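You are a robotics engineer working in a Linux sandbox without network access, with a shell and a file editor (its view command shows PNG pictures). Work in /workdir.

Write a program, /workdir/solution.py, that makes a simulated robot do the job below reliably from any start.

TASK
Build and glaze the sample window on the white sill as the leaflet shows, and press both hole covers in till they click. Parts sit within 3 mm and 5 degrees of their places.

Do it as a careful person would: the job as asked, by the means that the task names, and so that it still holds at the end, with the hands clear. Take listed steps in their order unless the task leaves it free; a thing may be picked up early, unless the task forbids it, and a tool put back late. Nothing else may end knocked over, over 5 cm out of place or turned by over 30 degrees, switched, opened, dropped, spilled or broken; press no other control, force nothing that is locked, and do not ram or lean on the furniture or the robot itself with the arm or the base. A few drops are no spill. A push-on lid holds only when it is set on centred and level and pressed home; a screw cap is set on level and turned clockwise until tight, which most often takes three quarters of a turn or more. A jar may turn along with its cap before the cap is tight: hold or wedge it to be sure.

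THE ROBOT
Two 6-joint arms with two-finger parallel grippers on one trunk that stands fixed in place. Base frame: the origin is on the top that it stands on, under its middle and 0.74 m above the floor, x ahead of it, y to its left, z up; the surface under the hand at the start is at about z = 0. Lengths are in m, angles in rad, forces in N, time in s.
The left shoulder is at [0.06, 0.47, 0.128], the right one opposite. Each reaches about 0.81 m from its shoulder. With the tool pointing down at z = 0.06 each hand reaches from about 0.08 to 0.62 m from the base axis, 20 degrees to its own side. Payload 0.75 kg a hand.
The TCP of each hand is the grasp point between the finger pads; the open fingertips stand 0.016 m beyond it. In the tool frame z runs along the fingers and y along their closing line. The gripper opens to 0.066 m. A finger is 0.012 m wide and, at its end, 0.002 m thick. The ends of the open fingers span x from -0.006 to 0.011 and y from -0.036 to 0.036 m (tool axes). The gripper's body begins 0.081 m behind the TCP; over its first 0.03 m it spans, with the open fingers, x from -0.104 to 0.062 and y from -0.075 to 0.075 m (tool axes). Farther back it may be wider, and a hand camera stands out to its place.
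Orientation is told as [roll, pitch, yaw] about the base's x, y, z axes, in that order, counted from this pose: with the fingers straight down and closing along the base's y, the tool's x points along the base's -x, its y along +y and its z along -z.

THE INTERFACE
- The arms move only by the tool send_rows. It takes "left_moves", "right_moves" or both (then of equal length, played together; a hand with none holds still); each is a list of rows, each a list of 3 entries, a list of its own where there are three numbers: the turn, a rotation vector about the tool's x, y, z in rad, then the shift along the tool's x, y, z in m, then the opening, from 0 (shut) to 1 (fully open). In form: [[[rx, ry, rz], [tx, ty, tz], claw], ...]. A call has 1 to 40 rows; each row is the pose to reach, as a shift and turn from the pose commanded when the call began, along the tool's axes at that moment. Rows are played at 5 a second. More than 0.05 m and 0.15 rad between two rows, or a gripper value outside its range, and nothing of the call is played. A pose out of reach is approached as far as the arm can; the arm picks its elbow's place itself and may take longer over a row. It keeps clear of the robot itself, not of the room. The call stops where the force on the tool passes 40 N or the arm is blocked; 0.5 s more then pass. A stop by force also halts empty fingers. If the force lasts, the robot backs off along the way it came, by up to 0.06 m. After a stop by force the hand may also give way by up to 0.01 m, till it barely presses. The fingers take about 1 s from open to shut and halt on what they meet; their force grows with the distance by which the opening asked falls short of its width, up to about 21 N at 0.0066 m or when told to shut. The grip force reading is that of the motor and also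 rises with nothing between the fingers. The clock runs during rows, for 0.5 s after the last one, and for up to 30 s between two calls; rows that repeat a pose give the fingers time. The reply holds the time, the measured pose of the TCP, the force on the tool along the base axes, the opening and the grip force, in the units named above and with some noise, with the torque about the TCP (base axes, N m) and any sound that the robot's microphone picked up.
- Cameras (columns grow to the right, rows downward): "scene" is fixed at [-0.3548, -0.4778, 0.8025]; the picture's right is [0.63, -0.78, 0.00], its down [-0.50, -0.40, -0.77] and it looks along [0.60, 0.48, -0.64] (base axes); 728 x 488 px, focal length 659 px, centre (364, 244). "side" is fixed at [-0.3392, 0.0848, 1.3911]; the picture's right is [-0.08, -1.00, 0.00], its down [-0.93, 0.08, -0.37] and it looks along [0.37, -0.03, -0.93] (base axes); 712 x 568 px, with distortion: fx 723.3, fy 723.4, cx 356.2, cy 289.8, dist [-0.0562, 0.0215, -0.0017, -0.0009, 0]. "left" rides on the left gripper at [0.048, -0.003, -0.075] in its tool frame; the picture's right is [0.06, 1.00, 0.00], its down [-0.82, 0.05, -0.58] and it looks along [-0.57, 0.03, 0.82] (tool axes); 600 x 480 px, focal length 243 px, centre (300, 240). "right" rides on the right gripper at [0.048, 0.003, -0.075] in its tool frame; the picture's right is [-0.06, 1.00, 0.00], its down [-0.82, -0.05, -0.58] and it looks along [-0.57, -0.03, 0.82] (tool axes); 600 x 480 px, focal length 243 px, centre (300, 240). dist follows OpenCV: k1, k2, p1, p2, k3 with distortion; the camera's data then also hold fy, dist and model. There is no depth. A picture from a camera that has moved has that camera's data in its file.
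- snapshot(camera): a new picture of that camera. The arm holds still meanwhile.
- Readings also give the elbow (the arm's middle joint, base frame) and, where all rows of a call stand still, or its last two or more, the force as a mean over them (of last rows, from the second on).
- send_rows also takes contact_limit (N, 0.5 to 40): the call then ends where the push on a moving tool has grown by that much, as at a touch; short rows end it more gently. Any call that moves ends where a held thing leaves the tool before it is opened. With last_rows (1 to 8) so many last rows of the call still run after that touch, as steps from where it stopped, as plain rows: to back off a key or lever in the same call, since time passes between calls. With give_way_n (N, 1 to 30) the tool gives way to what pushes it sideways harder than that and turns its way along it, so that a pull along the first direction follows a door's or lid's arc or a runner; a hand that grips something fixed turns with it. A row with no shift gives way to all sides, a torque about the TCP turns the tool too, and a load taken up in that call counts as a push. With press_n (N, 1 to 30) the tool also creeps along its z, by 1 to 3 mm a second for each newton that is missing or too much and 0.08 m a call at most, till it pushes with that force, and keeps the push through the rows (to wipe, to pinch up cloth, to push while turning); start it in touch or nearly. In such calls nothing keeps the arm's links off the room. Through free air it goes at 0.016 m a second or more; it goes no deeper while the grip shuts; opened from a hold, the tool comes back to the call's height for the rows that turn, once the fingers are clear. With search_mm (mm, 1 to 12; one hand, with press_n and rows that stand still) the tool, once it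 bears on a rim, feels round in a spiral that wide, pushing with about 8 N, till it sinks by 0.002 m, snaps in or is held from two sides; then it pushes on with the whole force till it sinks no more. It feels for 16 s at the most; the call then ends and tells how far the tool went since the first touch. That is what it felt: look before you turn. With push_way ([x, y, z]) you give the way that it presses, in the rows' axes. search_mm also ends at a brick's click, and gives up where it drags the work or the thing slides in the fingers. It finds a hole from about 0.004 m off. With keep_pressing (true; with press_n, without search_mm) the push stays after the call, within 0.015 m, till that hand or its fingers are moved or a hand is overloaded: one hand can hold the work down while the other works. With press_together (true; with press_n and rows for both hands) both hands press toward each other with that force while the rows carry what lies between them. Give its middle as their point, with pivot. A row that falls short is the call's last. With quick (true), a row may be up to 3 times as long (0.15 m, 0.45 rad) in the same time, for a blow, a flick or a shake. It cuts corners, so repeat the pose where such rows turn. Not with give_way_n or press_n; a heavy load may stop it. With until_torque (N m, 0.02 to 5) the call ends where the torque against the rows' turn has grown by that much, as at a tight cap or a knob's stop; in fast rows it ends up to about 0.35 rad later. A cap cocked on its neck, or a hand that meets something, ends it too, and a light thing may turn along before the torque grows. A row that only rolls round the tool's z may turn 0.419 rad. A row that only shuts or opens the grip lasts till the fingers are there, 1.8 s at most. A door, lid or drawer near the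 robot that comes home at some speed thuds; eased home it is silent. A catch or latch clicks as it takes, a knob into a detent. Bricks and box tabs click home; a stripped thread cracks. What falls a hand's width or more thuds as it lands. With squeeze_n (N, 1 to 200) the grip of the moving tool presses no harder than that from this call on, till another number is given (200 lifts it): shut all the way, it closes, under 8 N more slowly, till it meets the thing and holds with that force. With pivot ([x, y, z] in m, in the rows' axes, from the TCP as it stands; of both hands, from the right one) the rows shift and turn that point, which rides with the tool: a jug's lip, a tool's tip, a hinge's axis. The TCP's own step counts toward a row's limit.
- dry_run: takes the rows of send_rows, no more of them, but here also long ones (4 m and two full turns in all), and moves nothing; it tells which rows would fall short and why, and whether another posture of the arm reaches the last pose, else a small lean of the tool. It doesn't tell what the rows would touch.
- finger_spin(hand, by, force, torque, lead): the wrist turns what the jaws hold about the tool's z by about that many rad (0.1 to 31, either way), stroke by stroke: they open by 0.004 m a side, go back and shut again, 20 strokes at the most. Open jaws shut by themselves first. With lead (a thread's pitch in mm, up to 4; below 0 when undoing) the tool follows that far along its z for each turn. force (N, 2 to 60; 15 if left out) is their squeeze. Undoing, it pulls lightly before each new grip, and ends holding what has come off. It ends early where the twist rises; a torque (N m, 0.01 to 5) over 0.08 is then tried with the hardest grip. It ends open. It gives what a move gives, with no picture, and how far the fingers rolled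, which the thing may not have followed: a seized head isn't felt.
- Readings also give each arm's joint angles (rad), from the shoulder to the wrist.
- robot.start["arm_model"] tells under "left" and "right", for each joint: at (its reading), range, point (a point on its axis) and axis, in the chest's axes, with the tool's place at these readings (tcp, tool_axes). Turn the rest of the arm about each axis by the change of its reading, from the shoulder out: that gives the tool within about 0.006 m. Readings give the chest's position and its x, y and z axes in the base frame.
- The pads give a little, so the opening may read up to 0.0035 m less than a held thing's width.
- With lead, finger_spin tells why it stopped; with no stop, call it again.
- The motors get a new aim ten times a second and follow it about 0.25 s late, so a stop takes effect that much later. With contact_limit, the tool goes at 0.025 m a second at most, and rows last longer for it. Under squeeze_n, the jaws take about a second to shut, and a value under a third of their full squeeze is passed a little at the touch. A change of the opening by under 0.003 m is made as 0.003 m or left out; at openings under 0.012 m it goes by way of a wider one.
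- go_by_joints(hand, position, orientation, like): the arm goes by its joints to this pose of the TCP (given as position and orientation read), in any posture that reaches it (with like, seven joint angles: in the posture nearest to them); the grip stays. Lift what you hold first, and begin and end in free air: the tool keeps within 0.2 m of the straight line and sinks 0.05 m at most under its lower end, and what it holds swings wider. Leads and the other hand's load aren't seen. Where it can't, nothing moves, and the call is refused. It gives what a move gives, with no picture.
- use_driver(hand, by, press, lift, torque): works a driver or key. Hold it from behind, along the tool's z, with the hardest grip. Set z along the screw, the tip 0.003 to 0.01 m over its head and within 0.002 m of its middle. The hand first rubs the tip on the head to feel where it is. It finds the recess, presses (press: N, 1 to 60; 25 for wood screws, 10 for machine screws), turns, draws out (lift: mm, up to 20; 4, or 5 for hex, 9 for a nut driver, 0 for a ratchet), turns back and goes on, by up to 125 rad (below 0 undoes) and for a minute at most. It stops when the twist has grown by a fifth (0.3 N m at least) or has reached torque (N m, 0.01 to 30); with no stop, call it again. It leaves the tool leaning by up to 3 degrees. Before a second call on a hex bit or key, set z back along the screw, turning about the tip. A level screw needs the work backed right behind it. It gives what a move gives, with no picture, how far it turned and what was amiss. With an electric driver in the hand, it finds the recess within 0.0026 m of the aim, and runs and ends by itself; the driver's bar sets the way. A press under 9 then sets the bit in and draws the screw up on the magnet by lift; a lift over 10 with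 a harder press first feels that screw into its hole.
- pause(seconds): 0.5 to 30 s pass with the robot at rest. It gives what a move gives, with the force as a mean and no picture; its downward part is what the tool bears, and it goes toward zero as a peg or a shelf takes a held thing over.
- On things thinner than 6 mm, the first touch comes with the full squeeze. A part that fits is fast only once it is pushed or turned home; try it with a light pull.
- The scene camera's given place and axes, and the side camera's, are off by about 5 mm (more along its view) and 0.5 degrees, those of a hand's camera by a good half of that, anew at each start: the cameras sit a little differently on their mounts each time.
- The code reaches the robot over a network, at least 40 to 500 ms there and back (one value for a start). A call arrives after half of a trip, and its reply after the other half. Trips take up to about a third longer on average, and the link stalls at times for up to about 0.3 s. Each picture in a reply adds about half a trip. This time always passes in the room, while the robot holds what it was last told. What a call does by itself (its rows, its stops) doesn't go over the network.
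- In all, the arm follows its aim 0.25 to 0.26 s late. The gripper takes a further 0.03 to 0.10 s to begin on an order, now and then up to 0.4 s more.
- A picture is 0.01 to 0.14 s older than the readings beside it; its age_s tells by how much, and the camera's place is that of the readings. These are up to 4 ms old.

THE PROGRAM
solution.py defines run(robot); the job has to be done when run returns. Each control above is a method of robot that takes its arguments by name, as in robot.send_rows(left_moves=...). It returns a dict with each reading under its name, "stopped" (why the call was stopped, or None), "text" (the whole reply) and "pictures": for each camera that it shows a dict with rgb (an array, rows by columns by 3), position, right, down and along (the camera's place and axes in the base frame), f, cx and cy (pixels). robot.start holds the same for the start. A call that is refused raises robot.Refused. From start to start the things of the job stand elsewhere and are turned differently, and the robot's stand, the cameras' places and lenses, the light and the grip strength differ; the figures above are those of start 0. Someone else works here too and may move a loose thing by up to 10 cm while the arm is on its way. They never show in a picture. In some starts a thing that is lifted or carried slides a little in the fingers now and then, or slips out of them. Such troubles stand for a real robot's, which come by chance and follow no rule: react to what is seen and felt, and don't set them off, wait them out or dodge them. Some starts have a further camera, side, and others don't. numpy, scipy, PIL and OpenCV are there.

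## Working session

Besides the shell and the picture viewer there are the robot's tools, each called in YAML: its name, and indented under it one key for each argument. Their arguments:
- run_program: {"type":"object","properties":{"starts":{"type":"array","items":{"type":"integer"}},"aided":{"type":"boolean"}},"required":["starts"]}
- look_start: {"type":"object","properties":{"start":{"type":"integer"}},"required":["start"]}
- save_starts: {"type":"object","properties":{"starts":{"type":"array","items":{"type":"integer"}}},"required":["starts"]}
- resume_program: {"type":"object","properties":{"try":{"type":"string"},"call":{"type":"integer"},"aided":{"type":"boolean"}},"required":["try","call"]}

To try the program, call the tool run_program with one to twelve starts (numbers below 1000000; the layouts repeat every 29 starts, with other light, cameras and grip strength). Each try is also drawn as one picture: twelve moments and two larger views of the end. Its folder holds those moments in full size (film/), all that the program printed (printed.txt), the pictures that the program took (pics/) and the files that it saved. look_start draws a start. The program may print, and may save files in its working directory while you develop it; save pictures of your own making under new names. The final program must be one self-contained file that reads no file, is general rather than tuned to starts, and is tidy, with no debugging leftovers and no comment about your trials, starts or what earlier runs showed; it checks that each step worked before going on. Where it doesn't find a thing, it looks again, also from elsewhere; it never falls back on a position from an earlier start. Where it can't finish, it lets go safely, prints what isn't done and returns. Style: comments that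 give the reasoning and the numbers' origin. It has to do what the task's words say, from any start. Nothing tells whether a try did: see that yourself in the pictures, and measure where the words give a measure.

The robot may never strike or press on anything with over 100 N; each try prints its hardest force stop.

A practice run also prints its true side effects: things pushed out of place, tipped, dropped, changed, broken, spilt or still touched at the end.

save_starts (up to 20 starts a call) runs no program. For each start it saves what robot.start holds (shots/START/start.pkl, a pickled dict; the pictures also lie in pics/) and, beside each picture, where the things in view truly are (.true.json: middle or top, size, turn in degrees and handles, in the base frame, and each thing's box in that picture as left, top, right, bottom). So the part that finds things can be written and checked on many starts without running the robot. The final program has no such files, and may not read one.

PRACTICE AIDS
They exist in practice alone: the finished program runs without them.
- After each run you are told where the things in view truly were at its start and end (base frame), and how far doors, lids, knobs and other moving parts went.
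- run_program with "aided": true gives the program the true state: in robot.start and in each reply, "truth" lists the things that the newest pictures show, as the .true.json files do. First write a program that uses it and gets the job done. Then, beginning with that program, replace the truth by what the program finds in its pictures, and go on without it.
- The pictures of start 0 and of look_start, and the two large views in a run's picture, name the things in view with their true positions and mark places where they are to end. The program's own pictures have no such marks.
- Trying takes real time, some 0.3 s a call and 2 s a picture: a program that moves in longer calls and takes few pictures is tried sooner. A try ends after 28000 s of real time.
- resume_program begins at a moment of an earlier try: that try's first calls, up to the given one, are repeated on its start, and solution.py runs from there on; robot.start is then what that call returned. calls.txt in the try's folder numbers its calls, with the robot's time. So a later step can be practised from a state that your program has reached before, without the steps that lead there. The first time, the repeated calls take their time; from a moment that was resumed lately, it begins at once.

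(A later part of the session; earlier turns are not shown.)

View /workdir/runs/043_start2052/film.png

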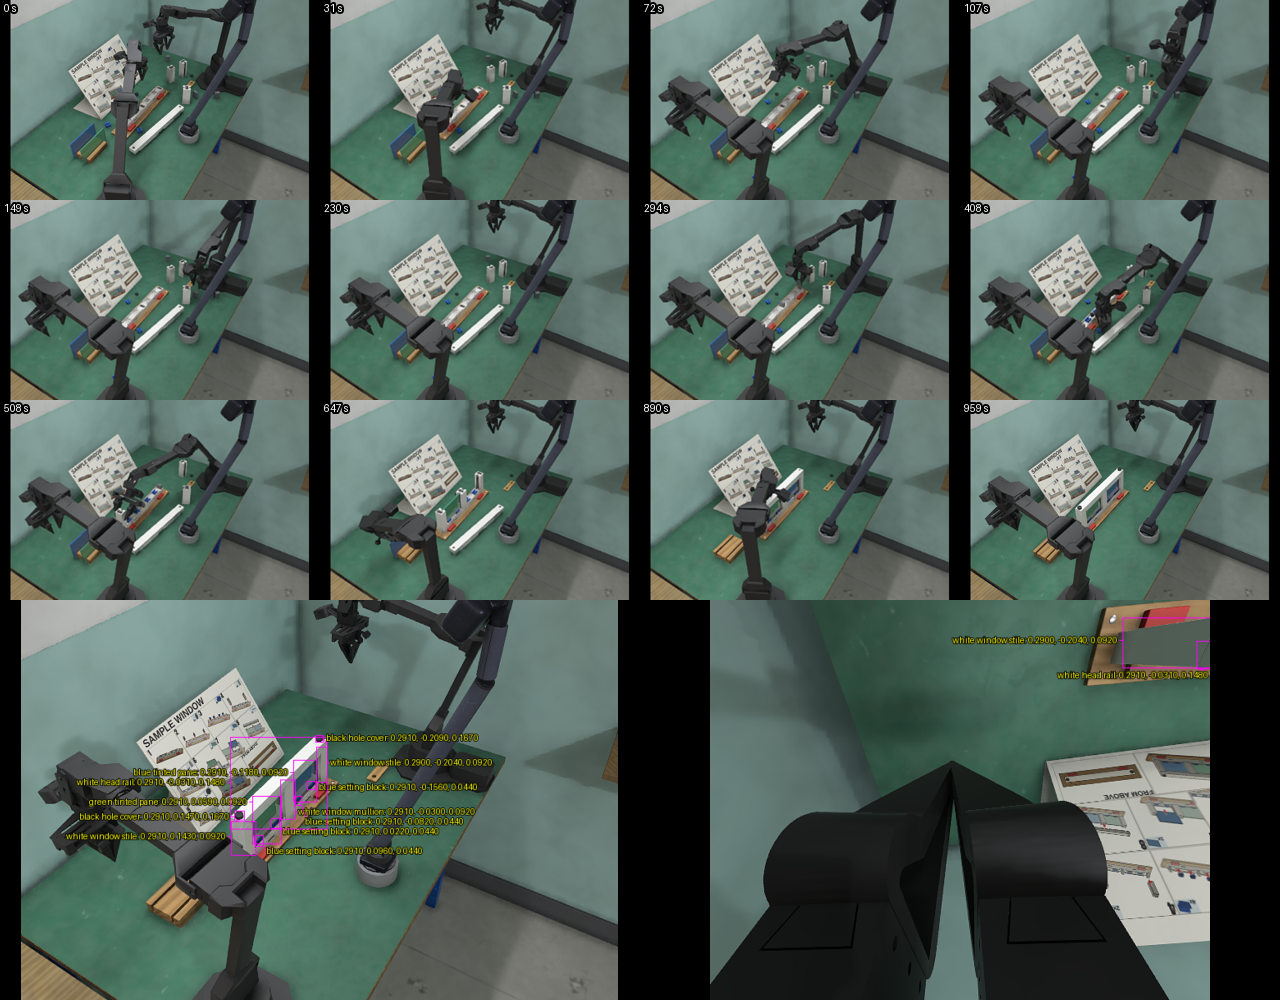

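```bash
cd /workdir && ls runs/043_start2055 runs/043_start2052/film; ls runs/043_start2055/pics | wc -l; head -5 runs/043_start2055/calls.txt; awk '{print $0}' runs/043_start2055/calls.txt | sed -n '60,75p' | cut -c1-200
```

```text
runs/043_start2052/film:
00_0s.png
01_31s.png
02_72s.png
03_107s.png
04_149s.png
05_230s.png
06_294s.png
07_408s.png
08_508s.png
09_647s.png
10_890s.png
11_959s.png

runs/043_start2055:
calls.txt
film
film.png
pics
printed.txt
solution.py
356
1 2.2 s send_rows
2 3.8 s send_rows
3 4.2 s snapshot
4 8.6 s send_rows
5 9.0 s snapshot
60 165.8 s send_rows
61 167.3 s send_rows
62 168.6 s send_rows
63 169.0 s snapshot
64 170.4 s send_rows
65 171.9 s send_rows
66 173.3 s send_rows
67 178.5 s send_rows
68 179.0 s snapshot
69 180.8 s send_rows
70 181.2 s snapshot
71 182.6 s send_rows
72 191.6 s send_rows
73 192.0 s snapshot
74 193.6 s send_rows
75 194.1 s snapshot
```

View /workdir/runs/043_start2055/film.png

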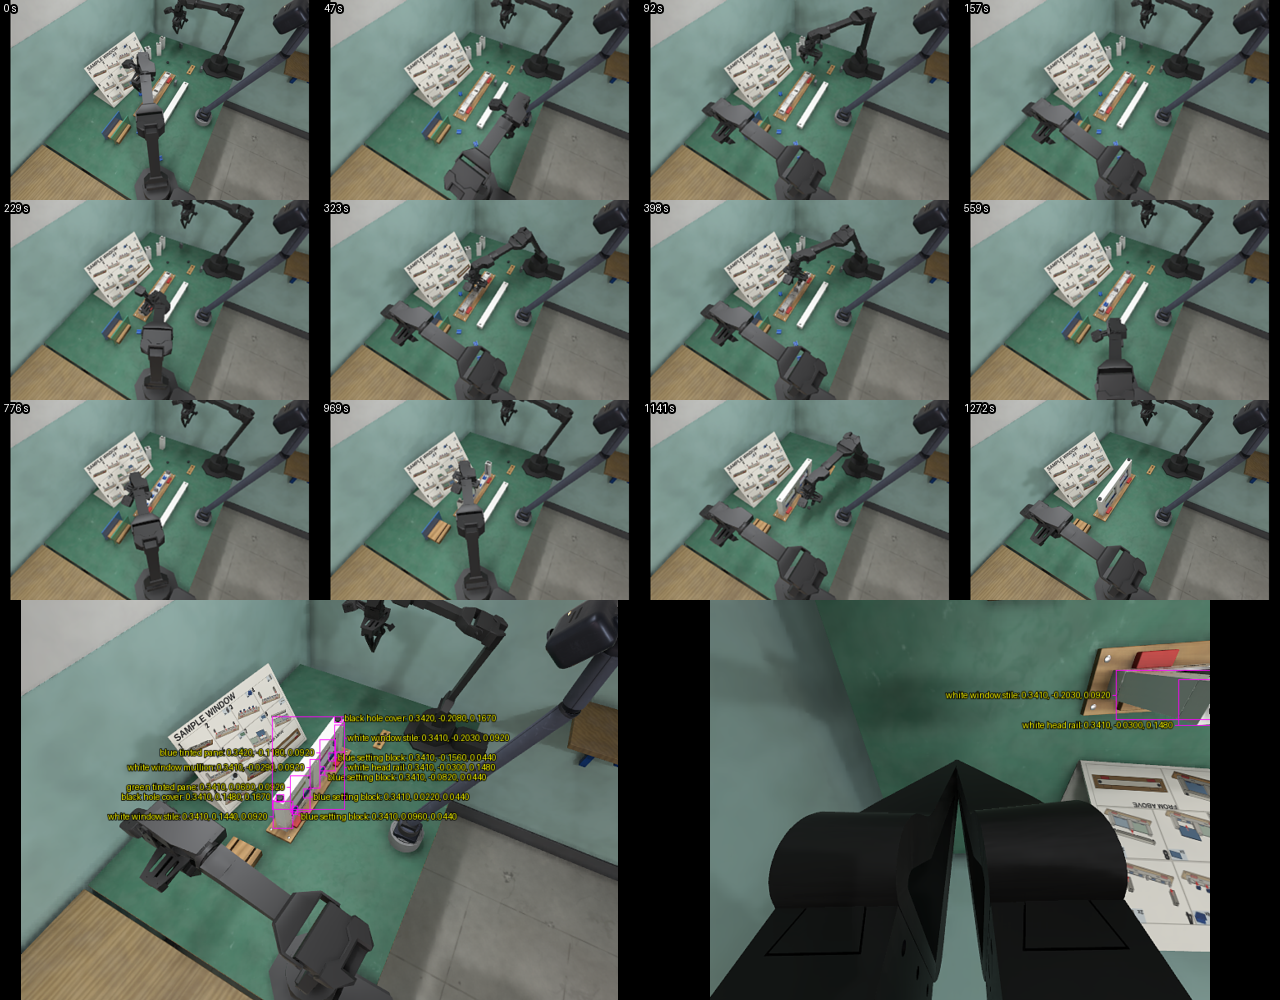

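```bash
cd /workdir && cmp solution.py full.py && cmp solution.py old/solution_043.py && wc -l solution.py && python -m pyflakes solution.py 2>&1 | head; grep -n -i -E "truth|open\(|np\.load|pickle|imread|imwrite|\.save\(|start [0-9]+|trial|practice|earlier run|debug|TODO|spy" solution.py | head -30; sed -n 1,80p solution.py
```

```text
2516 solution.py
python3.13: No module named pyflakes
"""Builds and glazes the sample window on the white sill, and presses both hole covers in.

The leaflet's order: three spigots, four setting blocks, the two stiles with their grooves
inward, the mullion, the green pane on the left and the blue one on the right, the head rail,
the two hole covers.

The arms' readings are millimetres and degrees off, far more than the parts' fits allow. So
both arms are first calibrated on pictures of the clamped sill, and every grasp and insertion
is then steered by fitting the parts' edges to pictures from the hand cameras. Each step is
checked; a part that has moved, slid or fallen is looked for and taken again.

Units are metres and radians in the base frame, unless a number is said to be in mm or degrees.
"""
import functools
import itertools
import re
import types

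import cv2
import numpy as np
from scipy.spatial import cKDTree
from scipy.spatial.transform import Rotation

MM = 1e-3
DEG = np.pi / 180


class Trouble(Exception):
    """A step did not work out; the text says what was seen or felt."""


class Hopeless(Exception):
    """There is no point in trying again."""


# ---------------------------------------------------------------------------
# Rigid poses: 4 x 4 matrices, singly or in stacks
# ---------------------------------------------------------------------------

def turn(axis, angle):
    """Rotation about x (0), y (1) or z (2)."""
    angle = np.asarray(angle, float)
    m = np.tile(np.eye(4), angle.shape + (1, 1))
    i, j = (axis + 1) % 3, (axis + 2) % 3
    m[..., i, i] = m[..., j, j] = np.cos(angle)
    m[..., j, i] = np.sin(angle)
    m[..., i, j] = -np.sin(angle)
    return m


def shift(x=0.0, y=0.0, z=0.0):
    offset = np.stack(np.broadcast_arrays(x, y, z), -1)
    m = np.tile(np.eye(4), offset.shape[:-1] + (1, 1))
    m[..., :3, 3] = offset
    return m


def flat_pose(x, y, yaw):
    """A pose on the table."""
    return shift(x, y) @ turn(2, yaw)


def inverse(m):
    out = np.zeros_like(m)
    out[..., :3, :3] = np.swapaxes(m[..., :3, :3], -1, -2)
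    out[..., :3, 3:] = -out[..., :3, :3] @ m[..., :3, 3:]
    out[..., 3, 3] = 1
    return out


def apply(m, points):
    """Points (n x 3) under one pose, or under each pose of a stack."""
    points = np.asarray(points, float)
    if points.ndim == 1:
        return m[..., :3, :3] @ points + m[..., :3, 3]
    return points @ np.swapaxes(m[..., :3, :3], -1, -2) + m[..., None, :3, 3]


def from_twist(v):
    """The pose for [shift, rotation vector]."""
```

```bash
cd /workdir && cat sm.sh sp.sh; ls; ls tries 2>/dev/null | tail -15
```

```text
#!/bin/bash
# summary of runs: troubles and the end
for d in /workdir/runs/$(printf %03d $1)_start*; do echo "== $(basename $d) $(grep -c PLAN $d/spy.txt) plans, $(grep PLAN $d/spy.txt | tail -1 | grep -o 't=[0-9]*')"; grep -E "TROUBLE|NO PLAN|MISTAKEN|RETRY|MISSING|stopped|thud|not seen|out of reach" $d/spy.txt | cut -c1-${2:-200} | head -${3:-8}; done
#!/bin/bash
# sp.sh RUN START FROM TO [width]
awk -v a=$3 -v b=$4 '{ if ($1+0>0) n=$1+0 } n>=a && n<=b' /workdir/runs/$(printf %03d $1)_start$2/spy.txt | sed -E 's/window ([0-9.]+)\/[0-9]+ /w\1/g; s/; the commanded.*//; s/ rot \[[^]]*\]//' | cut -c1-${5:-200}
__pycache__
a1.py
a2.py
a3.py
b1.py
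b1b.py
b2.py
b3.py
b4.py
b5.py
base.py
bund.py
c1.py
cal0.py
cv.py
d1.py
d2.py
d3.py
d4.py
d5.py
dev.py
drops.json
e1.py
e2.py
e3.py
e4.py
e5.py
e6.py
e7.py
ed.py
ef.py
ex0.py
f1.py
from.json
full.py
g1.py
g2.py
g3.py
g4.py
g5.py
g6.py
g7.py
g8.py
geo.py
h0.py
h1.py
h2.py
h3.py
h4.py
h5.py
k0.py
k1.py
l3.py
l4.py
l5.py
l6.py
lag.py
lag2.py
lg.py
m1.py
m2.py
mon.py
msill.py
old
p1.py
pics
q1.py
q2.py
q3.py
q4.py
r1.py
r2.py
rp.py
runs
shots
show.sh
sillfit.pkl
sillfit2.pkl
sim.py
sm.sh
solution.py
sp.sh
spy.py
src
st.py
st2.py
st3.py
start0
sv.py
sv2.py
t1.py
t2.py
t3.py
t4.py
t5.py
tr.py
u1.py
u2.py
u3.py
u4.py
v
w1.py
w2.py
w3.py
w4.py
x1.py
x2.py
x3.py
x4.py
x5.py
x6.py
x7.py
x8.py
x9.py
y1.py
y2.py
z1.json
z1.py
z2.json
z2.py
```

run_program:
  starts: [2059,2060,2061,2062,2063,2064,2065,2066,2067,2068,2069,2070]
  aided: false

```text
start 2059: the program ran to its end; ended at 867 s after 552 calls; force stops 0; side effects: none; picture: runs/044_start2059/film.png
truly, at the start (base frame, m): frame spigot middle [0.417, 0.017, 0.023], turned -64.0 degrees; white window stile middle [0.268, -0.239, 0.052], turned -155.0 degrees; frame spigot middle [0.034, 0.094, 0.023], turned 165.0 degrees; white window mullion middle [0.334, -0.336, 0.052], turned 20.0 degrees; frame spigot middle [0.357, -0.102, 0.023], turned -64.0 degrees; white window stile middle [0.355, -0.404, 0.052], turned -111.0 degrees; blue setting block middle [0.085, 0.094, 0.009], turned 15.0 degrees; blue setting block middle [0.122, 0.264, 0.009], turned -21.0 degrees; blue setting block middle [0.186, 0.384, 0.009], turned 89.0 degrees; blue setting block middle [0.369, 0.104, 0.009], turned -86.0 degrees; green tinted pane middle [0.321, 0.415, 0.055], turned -90.0 degrees;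 blue tinted pane middle [0.381, 0.415, 0.055], turned -90.0 degrees; white head rail middle [0.164, 0.041, 0.019], turned -92.0 degrees; black hole cover middle [0.502, -0.301, 0.008], turned 136.0 degrees; black hole cover middle [0.271, -0.403, 0.008], turned 27.0 degrees; leaflet middle [0.566, 0.071, 0.133], turned -90.0 degrees
truly, at the end (base frame, m): frame spigot middle [0.291, 0.07, 0.043], turned -90.0 degrees; white window stile middle [0.292, 0.243, 0.092], turned -90.0 degrees; frame spigot middle [0.291, 0.248, 0.043], turned 90.0 degrees; white window mullion middle [0.292, 0.07, 0.092], turned -90.0 degrees; frame spigot middle [0.291, -0.108, 0.043], turned 90.0 degrees; white window stile middle [0.291, -0.104, 0.092], turned 90.0 degrees; blue setting block middle [0.291, -0.056, 0.044], turned 90.0 degrees; blue setting block middle [0.292, 0.121, 0.044], turned 90.0 degrees; blue setting block middle [0.291, 0.196, 0.044], turned -90.0 degrees; blue setting block middle [0.291, 0.018, 0.044], turned -90.0 degrees; green tinted pane middle [0.292, 0.16, 0.092], turned -90.0 degrees; blue tinted pane middle [0.291, -0.02, 0.092], turned 90.0 degrees; white head rail middle [0.292, 0.07, 0.148], turned -90.0 degrees; black hole cover middle [0.292, 0.248, 0.167], turned -124.0 degrees; black hole cover middle [0.292, -0.108, 0.167], turned 143.0 degrees
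The window is built and both covers have clicked.

start 2060: the program ran to its end; ended at 919 s after 511 calls; force stops 0; side effects: none; picture: runs/044_start2060/film.png
truly, at the start (base frame, m): frame spigot middle [0.484, -0.149, 0.023], turned 140.0 degrees; white window stile middle [0.439, 0.007, 0.052], turned -113.0 degrees; frame spigot middle [0.294, -0.27, 0.023], turned 11.0 degrees; white window mullion middle [0.112, 0.103, 0.052], turned -136.0 degrees; frame spigot middle [0.066, -0.271, 0.023], turned 25.0 degrees; white window stile middle [0.454, -0.276, 0.052], turned -69.0 degrees; blue setting block middle [0.162, 0.283, 0.009], turned -40.0 degrees; blue setting block middle [0.281, 0.158, 0.009], turned 106.0 degrees; blue setting block middle [0.267, 0.105, 0.009], turned 62.0 degrees; blue setting block middle [0.43, -0.063, 0.009], turned -174.0 degrees; green tinted pane middle [0.371, 0.365, 0.055], turned -90.0 degrees; blue tinted pane middle [0.431, 0.365, 0.055], turned -90.0 degrees; white head rail middle [0.213, 0.039, 0.019], turned -91.0 degrees; black hole cover middle [0.274, -0.046, 0.008], turned -149.0 degrees; black hole cover middle [0.474, -0.071, 0.008], turned 98.0 degrees; leaflet middle [0.617, -0.04, 0.133], turned -89.0 degrees
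truly, at the end (base frame, m): frame spigot middle [0.341, 0.198, 0.043], turned 90.0 degrees; white window stile middle [0.341, 0.194, 0.092], turned -90.0 degrees; frame spigot middle [0.341, 0.02, 0.043], turned 90.0 degrees; white window mullion middle [0.341, 0.02, 0.092], turned 90.0 degrees; frame spigot middle [0.341, -0.158, 0.043], turned -90.0 degrees; white window stile middle [0.341, -0.153, 0.092], turned 90.0 degrees; blue setting block middle [0.341, 0.145, 0.044], turned -90.0 degrees; blue setting block middle [0.341, 0.072, 0.044], turned 89.0 degrees; blue setting block middle [0.341, -0.032, 0.044], turned -89.0 degrees; blue setting block middle [0.341, -0.106, 0.044], turned -90.0 degrees; green tinted pane middle [0.341, 0.109, 0.092], turned -90.0 degrees; blue tinted pane middle [0.34, -0.069, 0.092], turned 90.0 degrees; white head rail middle [0.341, 0.021, 0.148], turned 90.0 degrees; black hole cover middle [0.341, 0.199, 0.167], turned -139.0 degrees; black hole cover middle [0.341, -0.157, 0.167], turned 45.0 degrees
The window is built and both covers have clicked.

start 2061: the program ran to its end; ended at 867 s after 526 calls; force stops 0; side effects: none; picture: runs/044_start2061/film.png
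truly, at the start (base frame, m): frame spigot middle [0.332, -0.378, 0.023], turned 0.0 degrees; white window stile middle [0.254, -0.316, 0.052], turned 171.0 degrees; frame spigot middle [0.401, -0.427, 0.023], turned -91.0 degrees; white window mullion middle [0.333, -0.465, 0.052], turned 160.0 degrees; frame spigot middle [0.079, -0.217, 0.023], turned -49.0 degrees; white window stile middle [0.399, -0.326, 0.052], turned -8.0 degrees; blue setting block middle [0.079, 0.234, 0.009], turned 170.0 degrees; blue setting block middle [0.208, 0.221, 0.009], turned 152.0 degrees; blue setting block middle [0.368, 0.193, 0.009], turned 37.0 degrees; blue setting block middle [0.577, 0.282, 0.009], turned 134.0 degrees; green tinted pane middle [0.321, 0.315, 0.055], turned -90.0 degrees; blue tinted pane middle [0.381, 0.315, 0.055], turned -90.0 degrees; white head rail middle [0.17, -0.049, 0.019], turned -92.0 degrees; black hole cover middle [0.238, -0.39, 0.008], turned -17.0 degrees; black hole cover middle [0.06, -0.132, 0.008], turned -62.0 degrees; leaflet middle [0.572, 0.003, 0.133], turned -90.0 degrees
truly, at the end (base frame, m): frame spigot middle [0.291, -0.03, 0.043], turned 90.0 degrees; white window stile middle [0.291, 0.143, 0.092], turned -90.0 degrees; frame spigot middle [0.291, -0.208, 0.043], turned 90.0 degrees; white window mullion middle [0.291, -0.03, 0.092], turned -90.0 degrees; frame spigot middle [0.291, 0.148, 0.043], turned 90.0 degrees; white window stile middle [0.292, -0.204, 0.092], turned 90.0 degrees; blue setting block middle [0.291, 0.021, 0.044], turned 90.0 degrees; blue setting block middle [0.291, -0.082, 0.044], turned 90.0 degrees; blue setting block middle [0.291, -0.156, 0.044], turned -90.0 degrees; blue setting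 block middle [0.291, 0.096, 0.044], turned 90.0 degrees; green tinted pane middle [0.291, 0.058, 0.092], turned 90.0 degrees; blue tinted pane middle [0.292, -0.12, 0.092], turned 90.0 degrees; white head rail middle [0.292, -0.03, 0.148], turned 90.0 degrees; black hole cover middle [0.292, -0.208, 0.167], turned -118.0 degrees; black hole cover middle [0.291, 0.148, 0.167], turned -150.0 degrees
setting block 4: the setting block is not where it was
The window is built and both covers have clicked.

start 2062: the program ran to its end; ended at 906 s after 560 calls; force stops 0; side effects: none; picture: runs/044_start2062/film.png
truly, at the start (base frame, m): frame spigot middle [0.241, -0.238, 0.023], turned 121.0 degrees; white window stile middle [0.344, -0.331, 0.052], turned 7.0 degrees; frame spigot middle [0.347, -0.179, 0.023], turned -140.0 degrees; white window mullion middle [0.259, -0.451, 0.052], turned 91.0 degrees; frame spigot middle [0.025, -0.227, 0.023], turned -122.0 degrees; white window stile middle [-0.008, -0.338, 0.052], turned -160.0 degrees; blue setting block middle [0.478, 0.491, 0.009], turned -5.0 degrees; blue setting block middle [0.151, 0.313, 0.009], turned 163.0 degrees; blue setting block middle [0.394, 0.183, 0.009], turned -70.0 degrees; blue setting block middle [0.402, 0.077, 0.009], turned -93.0 degrees; green tinted pane middle [0.321, 0.415, 0.055], turned -90.0 degrees; blue tinted pane middle [0.381, 0.415, 0.055], turned -90.0 degrees; white head rail middle [0.178, 0.058, 0.019], turned 100.0 degrees; black hole cover middle [0.308, -0.236, 0.008], turned -147.0 degrees; black hole cover middle [0.246, -0.309, 0.008], turned 71.0 degrees; leaflet middle [0.543, 0.062, 0.133], turned -89.0 degrees
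truly, at the end (base frame, m): frame spigot middle [0.291, -0.108, 0.043], turned -90.0 degrees; white window stile middle [0.292, 0.243, 0.092], turned -90.0 degrees; frame spigot middle [0.291, 0.248, 0.043], turned 90.0 degrees; white window mullion middle [0.292, 0.07, 0.092], turned -90.0 degrees; frame spigot middle [0.291, 0.07, 0.043], turned 90.0 degrees; white window stile middle [0.292, -0.104, 0.092], turned 90.0 degrees; blue setting block middle [0.292, 0.195, 0.044], turned 90.0 degrees; blue setting block middle [0.292, 0.121, 0.044], turned -90.0 degrees; blue setting block middle [0.291, 0.017, 0.044], turned 90.0 degrees; blue setting block middle [0.291, -0.056, 0.044], turned -90.0 degrees; green tinted pane middle [0.292, 0.158, 0.092], turned -90.0 degrees; blue tinted pane middle [0.291, -0.019, 0.092], turned -90.0 degrees; white head rail middle [0.292, 0.07, 0.148], turned 90.0 degrees; black hole cover middle [0.292, 0.248, 0.167], turned -156.0 degrees; black hole cover middle [0.291, -0.108, 0.167], turned -175.0 degrees
The window is built and both covers have clicked.

start 2063: the program ran to its end; ended at 905 s after 628 calls; force stops 0; side effects: none; picture: runs/044_start2063/film.png
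truly, at the start (base frame, m): frame spigot middle [0.497, -0.313, 0.023], turned -10.0 degrees; white window stile middle [0.179, -0.307, 0.052], turned 35.0 degrees; frame spigot middle [0.276, -0.393, 0.023], turned -55.0 degrees; white window mullion middle [0.445, 0.097, 0.052], turned -48.0 degrees; frame spigot middle [0.448, -0.126, 0.023], turned 109.0 degrees; white window stile middle [0.175, -0.005, 0.052], turned 0.0 degrees; blue setting block middle [0.124, 0.353, 0.009], turned 162.0 degrees; blue setting block middle [0.233, 0.117, 0.009], turned 78.0 degrees; blue setting block middle [0.094, 0.266, 0.009], turned -109.0 degrees; blue setting block middle [0.143, 0.282, 0.009], turned 116.0 degrees; green tinted pane middle [0.371, 0.365, 0.055], turned -90.0 degrees; blue tinted pane middle [0.431, 0.365, 0.055], turned -90.0 degrees; white head rail middle [0.107, -0.044, 0.019], turned -93.0 degrees; black hole cover middle [0.211, -0.179, 0.008], turned -33.0 degrees; black hole cover middle [0.298, -0.3, 0.008], turned 44.0 degrees; leaflet middle [0.615, 0.02, 0.133], turned -90.0 degrees
truly, at the end (base frame, m): frame spigot middle [0.341, 0.02, 0.043], turned -90.0 degrees; white window stile middle [0.341, -0.154, 0.092], turned 90.0 degrees; frame spigot middle [0.341, -0.158, 0.043], turned 91.0 degrees; white window mullion middle [0.341, 0.02, 0.092], turned -90.0 degrees; frame spigot middle [0.341, 0.198, 0.043], turned -90.0 degrees; white window stile middle [0.341, 0.194, 0.092], turned -90.0 degrees; blue setting block middle [0.341, 0.146, 0.044], turned -90.0 degrees; blue setting block middle [0.341, -0.106, 0.044], turned -90.0 degrees; blue setting block middle [0.341, -0.032, 0.044], turned 90.0 degrees; blue setting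 block middle [0.341, 0.071, 0.044], turned -90.0 degrees; green tinted pane middle [0.341, 0.109, 0.092], turned -90.0 degrees; blue tinted pane middle [0.342, -0.07, 0.092], turned 90.0 degrees; white head rail middle [0.341, 0.02, 0.148], turned 90.0 degrees; black hole cover middle [0.341, 0.198, 0.167], turned 101.0 degrees; black hole cover middle [0.34, -0.158, 0.167], turned 137.0 degrees
The window is built and both covers have clicked.

start 2064: the program ran to its end; ended at 933 s after 590 calls; force stops 0; side effects: none; picture: runs/044_start2064/film.png
truly, at the start (base frame, m): frame spigot middle [0.28, -0.116, 0.023], turned -44.0 degrees; white window stile middle [0.301, -0.341, 0.052], turned -5.0 degrees; frame spigot middle [0.125, -0.221, 0.023], turned -159.0 degrees; white window mullion middle [0.125, -0.321, 0.052], turned -80.0 degrees; frame spigot middle [0.425, -0.079, 0.023], turned -130.0 degrees; white window stile middle [0.429, -0.366, 0.052], turned 23.0 degrees; blue setting block middle [0.055, 0.283, 0.009], turned 139.0 degrees; blue setting block middle [0.549, 0.275, 0.009], turned -95.0 degrees; blue setting block middle [0.429, 0.108, 0.009], turned -31.0 degrees; blue setting block middle [0.268, -0.012, 0.009], turned -41.0 degrees; green tinted pane middle [0.371, 0.315, 0.055], turned -90.0 degrees; blue tinted pane middle [0.431, 0.315, 0.055], turned -90.0 degrees; white head rail middle [0.197, 0.046, 0.019], turned -87.0 degrees; black hole cover middle [0.539, -0.327, 0.008], turned -151.0 degrees; black hole cover middle [0.361, -0.334, 0.008], turned -104.0 degrees; leaflet middle [0.617, -0.012, 0.133], turned -91.0 degrees
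truly, at the end (base frame, m): frame spigot middle [0.341, -0.03, 0.043], turned 90.0 degrees; white window stile middle [0.341, 0.143, 0.092], turned -90.0 degrees; frame spigot middle [0.341, -0.208, 0.043], turned 90.0 degrees; white window mullion middle [0.341, -0.03, 0.092], turned 90.0 degrees; frame spigot middle [0.341, 0.148, 0.043], turned -90.0 degrees; white window stile middle [0.342, -0.204, 0.092], turned 90.0 degrees; blue setting block middle [0.341, 0.096, 0.044], turned 90.0 degrees; blue setting block middle [0.341, 0.022, 0.044], turned -90.0 degrees; blue setting block middle [0.341, -0.083, 0.044], turned 90.0 degrees; blue setting block middle [0.341, -0.156, 0.044], turned -90.0 degrees; green tinted pane middle [0.342, 0.058, 0.092], turned -90.0 degrees; blue tinted pane middle [0.342, -0.118, 0.092], turned -90.0 degrees; white head rail middle [0.341, -0.03, 0.148], turned -90.0 degrees; black hole cover middle [0.341, 0.148, 0.167], turned 56.0 degrees; black hole cover middle [0.341, -0.208, 0.167], turned 25.0 degrees; tongued end channel middle [0.251, 0.806, 0.043], turned -86.0 degrees
setting block 4: the setting block is not where it was
blue pane: the blue pane has shifted too far in the fingers
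The window is built and both covers have clicked.

start 2065: the program ran to its end; ended at 1134 s after 689 calls; force stops 0; side effects: none; picture: runs/044_start2065/film.png
truly, at the start (base frame, m): frame spigot middle [0.065, -0.267, 0.023], turned -11.0 degrees; white window stile middle [0.152, -0.228, 0.052], turned -174.0 degrees; frame spigot middle [0.33, -0.436, 0.023], turned -101.0 degrees; white window mullion middle [0.134, -0.13, 0.052], turned 70.0 degrees; frame spigot middle [0.366, -0.265, 0.023], turned -33.0 degrees; white window stile middle [0.483, -0.273, 0.052], turned 157.0 degrees; blue setting block middle [0.462, 0.254, 0.009], turned 34.0 degrees; blue setting block middle [0.214, 0.271, 0.009], turned 8.0 degrees; blue setting block middle [0.176, 0.18, 0.009], turned 10.0 degrees; blue setting block middle [0.2, 0.434, 0.009], turned 76.0 degrees; green tinted pane middle [0.371, 0.365, 0.055], turned -90.0 degrees; blue tinted pane middle [0.431, 0.365, 0.055], turned -90.0 degrees; white head rail middle [0.238, -0.009, 0.019], turned -89.0 degrees; black hole cover middle [0.17, -0.326, 0.008], turned 157.0 degrees; black hole cover middle [0.449, -0.006, 0.008], turned -60.0 degrees; leaflet middle [0.606, -0.007, 0.133], turned -90.0 degrees
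truly, at the end (base frame, m): frame spigot middle [0.341, 0.02, 0.043], turned 89.0 degrees; white window stile middle [0.341, 0.194, 0.092], turned -90.0 degrees; white window mullion middle [0.341, 0.02, 0.092], turned -90.0 degrees; frame spigot middle [0.341, 0.198, 0.043], turned 90.0 degrees; white window stile middle [0.341, -0.154, 0.092], turned 90.0 degrees; blue setting block middle [0.341, -0.032, 0.044], turned -90.0 degrees; blue setting block middle [0.341, 0.072, 0.044], turned -90.0 degrees; blue setting block middle [0.341, -0.106, 0.044], turned -90.0 degrees; blue setting block middle [0.341, 0.146, 0.044], turned -90.0 degrees; green tinted pane middle [0.34, 0.11, 0.092], turned -90.0 degrees; blue tinted pane middle [0.341, -0.069, 0.092], turned 90.0 degrees; white head rail middle [0.341, 0.02, 0.148], turned -90.0 degrees; black hole cover middle [0.341, -0.158, 0.167], turned 166.0 degrees; black hole cover middle [0.341, 0.198, 0.167], turned 93.0 degrees
setting block 4: the setting block is not where it was
setting block 4: the setting block 4 has shifted too far in the fingers
blue pane: the blue pane does not sit right
The window is built and both covers have clicked.

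start 2066: the program ran to its end; ended at 846 s after 567 calls; force stops 1, the hardest at 40 N; side effects: none; picture: runs/044_start2066/film.png
truly, at the start (base frame, m): frame spigot middle [0.164, -0.352, 0.023], turned -97.0 degrees; white window stile middle [0.292, -0.279, 0.052], turned -111.0 degrees; frame spigot middle [0.403, -0.043, 0.023], turned -128.0 degrees; white window mullion middle [0.445, -0.109, 0.052], turned 164.0 degrees; frame spigot middle [0.254, -0.118, 0.023], turned 49.0 degrees; white window stile middle [0.521, -0.227, 0.052], turned 105.0 degrees; blue setting block middle [0.216, 0.388, 0.009], turned -1.0 degrees; blue setting block middle [0.316, 0.447, 0.009], turned -55.0 degrees; blue setting block middle [0.246, 0.147, 0.009], turned 115.0 degrees; blue setting block middle [0.213, 0.293, 0.009], turned 168.0 degrees; green tinted pane middle [0.371, 0.365, 0.055], turned -90.0 degrees; blue tinted pane middle [0.431, 0.365, 0.055], turned -90.0 degrees; white head rail middle [0.159, -0.016, 0.019], turned -96.0 degrees; black hole cover middle [0.245, -0.171, 0.008], turned 44.0 degrees; black hole cover middle [0.435, -0.448, 0.008], turned -100.0 degrees; leaflet middle [0.617, 0.033, 0.133], turned -88.0 degrees
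truly, at the end (base frame, m): frame spigot middle [0.341, -0.158, 0.043], turned 90.0 degrees; white window stile middle [0.342, -0.153, 0.092], turned 90.0 degrees; frame spigot middle [0.341, 0.198, 0.043], turned -90.0 degrees; white window mullion middle [0.342, 0.02, 0.092], turned -90.0 degrees; frame spigot middle [0.341, 0.02, 0.043], turned 90.0 degrees; white window stile middle [0.342, 0.194, 0.092], turned -90.0 degrees; blue setting block middle [0.341, 0.072, 0.044], turned 90.0 degrees; blue setting block middle [0.342, 0.145, 0.044], turned -90.0 degrees; blue setting block middle [0.341, -0.106, 0.044], turned -90.0 degrees; blue setting block middle [0.341, -0.032, 0.044], turned -90.0 degrees; green tinted pane middle [0.341, 0.11, 0.092], turned -90.0 degrees; blue tinted pane middle [0.342, -0.068, 0.092], turned -90.0 degrees; white head rail middle [0.342, 0.02, 0.148], turned 90.0 degrees; black hole cover middle [0.342, 0.198, 0.167], turned 166.0 degrees; black hole cover middle [0.342, -0.158, 0.167], turned 38.0 degrees
setting block 4: the setting block is not where it was
The window is built and both covers have clicked.

start 2067: the program ran to its end; ended at 989 s after 534 calls; force stops 0; side effects: none; picture: runs/044_start2067/film.png
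truly, at the start (base frame, m): frame spigot middle [0.227, -0.142, 0.023], turned 26.0 degrees; white window stile middle [0.297, -0.302, 0.052], turned 37.0 degrees; frame spigot middle [0.428, 0.019, 0.023], turned 170.0 degrees; white window mullion middle [0.419, -0.327, 0.052], turned 122.0 degrees; frame spigot middle [0.356, -0.262, 0.023], turned -148.0 degrees; white window stile middle [0.454, -0.21, 0.052], turned -1.0 degrees; blue setting block middle [0.237, 0.121, 0.009], turned 37.0 degrees; blue setting block middle [0.195, 0.336, 0.009], turned 11.0 degrees; blue setting block middle [0.253, -0.012, 0.009], turned -60.0 degrees; blue setting block middle [0.457, 0.16, 0.009], turned -116.0 degrees; green tinted pane middle [0.371, 0.365, 0.055], turned -90.0 degrees; blue tinted pane middle [0.431, 0.365, 0.055], turned -90.0 degrees; white head rail middle [0.128, -0.135, 0.019], turned 93.0 degrees; black hole cover middle [0.414, -0.403, 0.008], turned 158.0 degrees; black hole cover middle [0.363, -0.352, 0.008], turned -62.0 degrees; leaflet middle [0.615, 0.02, 0.133], turned -90.0 degrees
truly, at the end (base frame, m): frame spigot middle [0.341, 0.02, 0.043], turned -90.0 degrees; white window stile middle [0.34, -0.155, 0.092], turned 90.0 degrees; frame spigot middle [0.341, 0.198, 0.043], turned 90.0 degrees; white window mullion middle [0.341, 0.019, 0.092], turned 90.0 degrees; frame spigot middle [0.341, -0.158, 0.043], turned 90.0 degrees; white window stile middle [0.341, 0.193, 0.092], turned -90.0 degrees; blue setting block middle [0.341, -0.032, 0.044], turned 90.0 degrees; blue setting block middle [0.341, 0.146, 0.044], turned -90.0 degrees; blue setting block middle [0.341, -0.107, 0.044], turned -91.0 degrees; blue setting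 block middle [0.341, 0.072, 0.044], turned 90.0 degrees; green tinted pane middle [0.342, 0.108, 0.092], turned -90.0 degrees; blue tinted pane middle [0.341, -0.071, 0.092], turned -90.0 degrees; white head rail middle [0.341, 0.019, 0.148], turned 90.0 degrees; black hole cover middle [0.341, -0.159, 0.167], turned -179.0 degrees; black hole cover middle [0.341, 0.197, 0.167], turned 67.0 degrees
right hole cover: the hole cover is not where it was
The window is built and both covers have clicked.

start 2068: the program ran to its end; ended at 858 s after 602 calls; force stops 0; side effects: none; picture: runs/044_start2068/film.png
truly, at the start (base frame, m): frame spigot middle [0.396, -0.092, 0.023], turned 175.0 degrees; white window stile middle [0.415, 0.012, 0.052], turned -16.0 degrees; frame spigot middle [0.225, -0.046, 0.023], turned -125.0 degrees; white window mullion middle [0.388, 0.2, 0.052], turned 5.0 degrees; frame spigot middle [0.041, -0.334, 0.023], turned -38.0 degrees; white window stile middle [0.335, -0.28, 0.052], turned -171.0 degrees; blue setting block middle [0.124, 0.334, 0.009], turned 99.0 degrees; blue setting block middle [0.177, 0.298, 0.009], turned 134.0 degrees; blue setting block middle [0.497, 0.376, 0.009], turned 123.0 degrees; blue setting block middle [0.099, 0.107, 0.009], turned -127.0 degrees; green tinted pane middle [0.321, 0.415, 0.055], turned -90.0 degrees; blue tinted pane middle [0.381, 0.415, 0.055], turned -90.0 degrees; white head rail middle [0.171, 0.07, 0.019], turned -89.0 degrees; black hole cover middle [0.278, -0.215, 0.008], turned -164.0 degrees; black hole cover middle [-0.002, -0.165, 0.008], turned 88.0 degrees; leaflet middle [0.565, 0.093, 0.133], turned -90.0 degrees
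truly, at the end (base frame, m): frame spigot middle [0.291, 0.07, 0.043], turned -90.0 degrees; white window stile middle [0.291, 0.243, 0.092], turned -90.0 degrees; frame spigot middle [0.291, 0.248, 0.043], turned -90.0 degrees; white window mullion middle [0.291, 0.07, 0.092], turned 90.0 degrees; frame spigot middle [0.291, -0.108, 0.043], turned -90.0 degrees; white window stile middle [0.291, -0.104, 0.092], turned 90.0 degrees; blue setting block middle [0.291, 0.122, 0.044], turned 90.0 degrees; blue setting block middle [0.291, 0.018, 0.044], turned -90.0 degrees; blue setting block middle [0.291, 0.196, 0.044], turned 90.0 degrees; blue setting block middle [0.291, -0.056, 0.044], turned -90.0 degrees; green tinted pane middle [0.292, 0.16, 0.092], turned -90.0 degrees; blue tinted pane middle [0.292, -0.019, 0.092], turned 90.0 degrees; white head rail middle [0.292, 0.07, 0.148], turned 90.0 degrees; black hole cover middle [0.292, -0.108, 0.167], turned -109.0 degrees; black hole cover middle [0.292, 0.248, 0.167], turned 53.0 degrees
The window is built and both covers have clicked.

start 2069: the program ran to its end; ended at 792 s after 496 calls; force stops 0; side effects: none; picture: runs/044_start2069/film.png
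truly, at the start (base frame, m): frame spigot middle [0.132, -0.189, 0.023], turned -40.0 degrees; white window stile middle [0.541, -0.372, 0.052], turned 158.0 degrees; frame spigot middle [0.169, -0.132, 0.023], turned 154.0 degrees; white window mullion middle [0.4, -0.558, 0.052], turned 27.0 degrees; frame spigot middle [0.349, -0.335, 0.023], turned 53.0 degrees; white window stile middle [0.525, -0.244, 0.052], turned -46.0 degrees; blue setting block middle [0.23, 0.113, 0.009], turned 5.0 degrees; blue setting block middle [0.427, 0.125, 0.009], turned -76.0 degrees; blue setting block middle [0.174, 0.06, 0.009], turned 79.0 degrees; green tinted pane middle [0.371, 0.315, 0.055], turned -90.0 degrees; blue tinted pane middle [0.431, 0.315, 0.055], turned -90.0 degrees; white head rail middle [0.251, -0.167, 0.019], turned 101.0 degrees; black hole cover middle [0.127, -0.061, 0.008], turned 16.0 degrees; black hole cover middle [0.218, -0.47, 0.008], turned 64.0 degrees; leaflet middle [0.579, 0.047, 0.133], turned -93.0 degrees
truly, at the end (base frame, m): frame spigot middle [0.341, -0.03, 0.043], turned -90.0 degrees; white window stile middle [0.341, -0.204, 0.092], turned 90.0 degrees; frame spigot middle [0.341, 0.148, 0.043], turned 90.0 degrees; white window mullion middle [0.341, -0.031, 0.092], turned 90.0 degrees; frame spigot middle [0.341, -0.208, 0.043], turned -90.0 degrees; white window stile middle [0.341, 0.143, 0.092], turned -90.0 degrees; blue setting block middle [0.341, -0.082, 0.044], turned 90.0 degrees; blue setting block middle [0.341, 0.021, 0.044], turned -90.0 degrees; blue setting block middle [0.341, -0.157, 0.044], turned 90.0 degrees; blue setting block middle [0.341, 0.095, 0.044], turned 90.0 degrees; green tinted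 pane middle [0.34, 0.057, 0.092], turned -90.0 degrees; blue tinted pane middle [0.341, -0.12, 0.092], turned -90.0 degrees; white head rail middle [0.341, -0.031, 0.148], turned -90.0 degrees; black hole cover middle [0.341, 0.147, 0.167], turned 75.0 degrees; black hole cover middle [0.341, -0.209, 0.167], turned 82.0 degrees
setting block 2: the setting block is not where it was
The window is built and both covers have clicked.

start 2070: the program ran to its end; ended at 958 s after 561 calls; force stops 0; side effects: none; picture: runs/044_start2070/film.png
truly, at the start (base frame, m): frame spigot middle [0.281, -0.396, 0.023], turned -130.0 degrees; white window stile middle [0.377, -0.615, 0.052], turned -35.0 degrees; frame spigot middle [0.137, -0.328, 0.023], turned 169.0 degrees; white window mullion middle [0.357, -0.505, 0.052], turned 135.0 degrees; frame spigot middle [0.435, -0.189, 0.023], turned -26.0 degrees; white window stile middle [0.104, -0.269, 0.052], turned 170.0 degrees; blue setting block middle [0.445, 0.094, 0.009], turned -40.0 degrees; blue setting block middle [0.267, 0.201, 0.009], turned -30.0 degrees; blue setting block middle [0.43, 0.159, 0.009], turned -93.0 degrees; blue setting block middle [0.616, 0.237, 0.009], turned 56.0 degrees; green tinted pane middle [0.371, 0.265, 0.055], turned -90.0 degrees; blue tinted pane middle [0.431, 0.265, 0.055], turned -90.0 degrees; white head rail middle [0.23, -0.116, 0.019], turned -90.0 degrees; black hole cover middle [0.129, -0.164, 0.008], turned 2.0 degrees; black hole cover middle [0.164, -0.556, 0.008], turned 164.0 degrees; leaflet middle [0.601, -0.112, 0.133], turned -92.0 degrees
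truly, at the end (base frame, m): frame spigot middle [0.341, -0.258, 0.043], turned -90.0 degrees; white window stile middle [0.341, -0.254, 0.092], turned 90.0 degrees; frame spigot middle [0.341, -0.08, 0.043], turned 90.0 degrees; white window mullion middle [0.341, -0.081, 0.092], turned 90.0 degrees; frame spigot middle [0.341, 0.098, 0.043], turned 90.0 degrees; white window stile middle [0.342, 0.093, 0.092], turned -90.0 degrees; blue setting block middle [0.341, -0.206, 0.044], turned 90.0 degrees; blue setting block middle [0.341, -0.028, 0.044], turned -90.0 degrees; blue setting block middle [0.341, -0.132, 0.044], turned 90.0 degrees; blue setting block middle [0.341, 0.046, 0.044], turned 90.0 degrees; green tinted pane middle [0.34, 0.008, 0.092], turned -90.0 degrees; blue tinted pane middle [0.341, -0.169, 0.092], turned 90.0 degrees; white head rail middle [0.341, -0.081, 0.148], turned -90.0 degrees; black hole cover middle [0.342, 0.097, 0.167], turned 66.0 degrees; black hole cover middle [0.341, -0.259, 0.167], turned -147.0 degrees
setting block 4: the setting block is not where it was
The window is built and both covers have clicked.
```

```bash
cd /workdir/runs/044_start2066 && ls | head; cat printed.txt; wc -l calls.txt; head -3 calls.txt | cut -c1-300; grep -n -i -E "force|stop" calls.txt | cut -c1-260 | head -30
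```

```text
calls.txt
film
film.png
pics
printed.txt
solution.py
setting block 4: the setting block is not where it was
The window is built and both covers have clicked.
567 calls.txt
1 4.2 s send_rows
2 5.8 s send_rows
3 5.8 s snapshot
```

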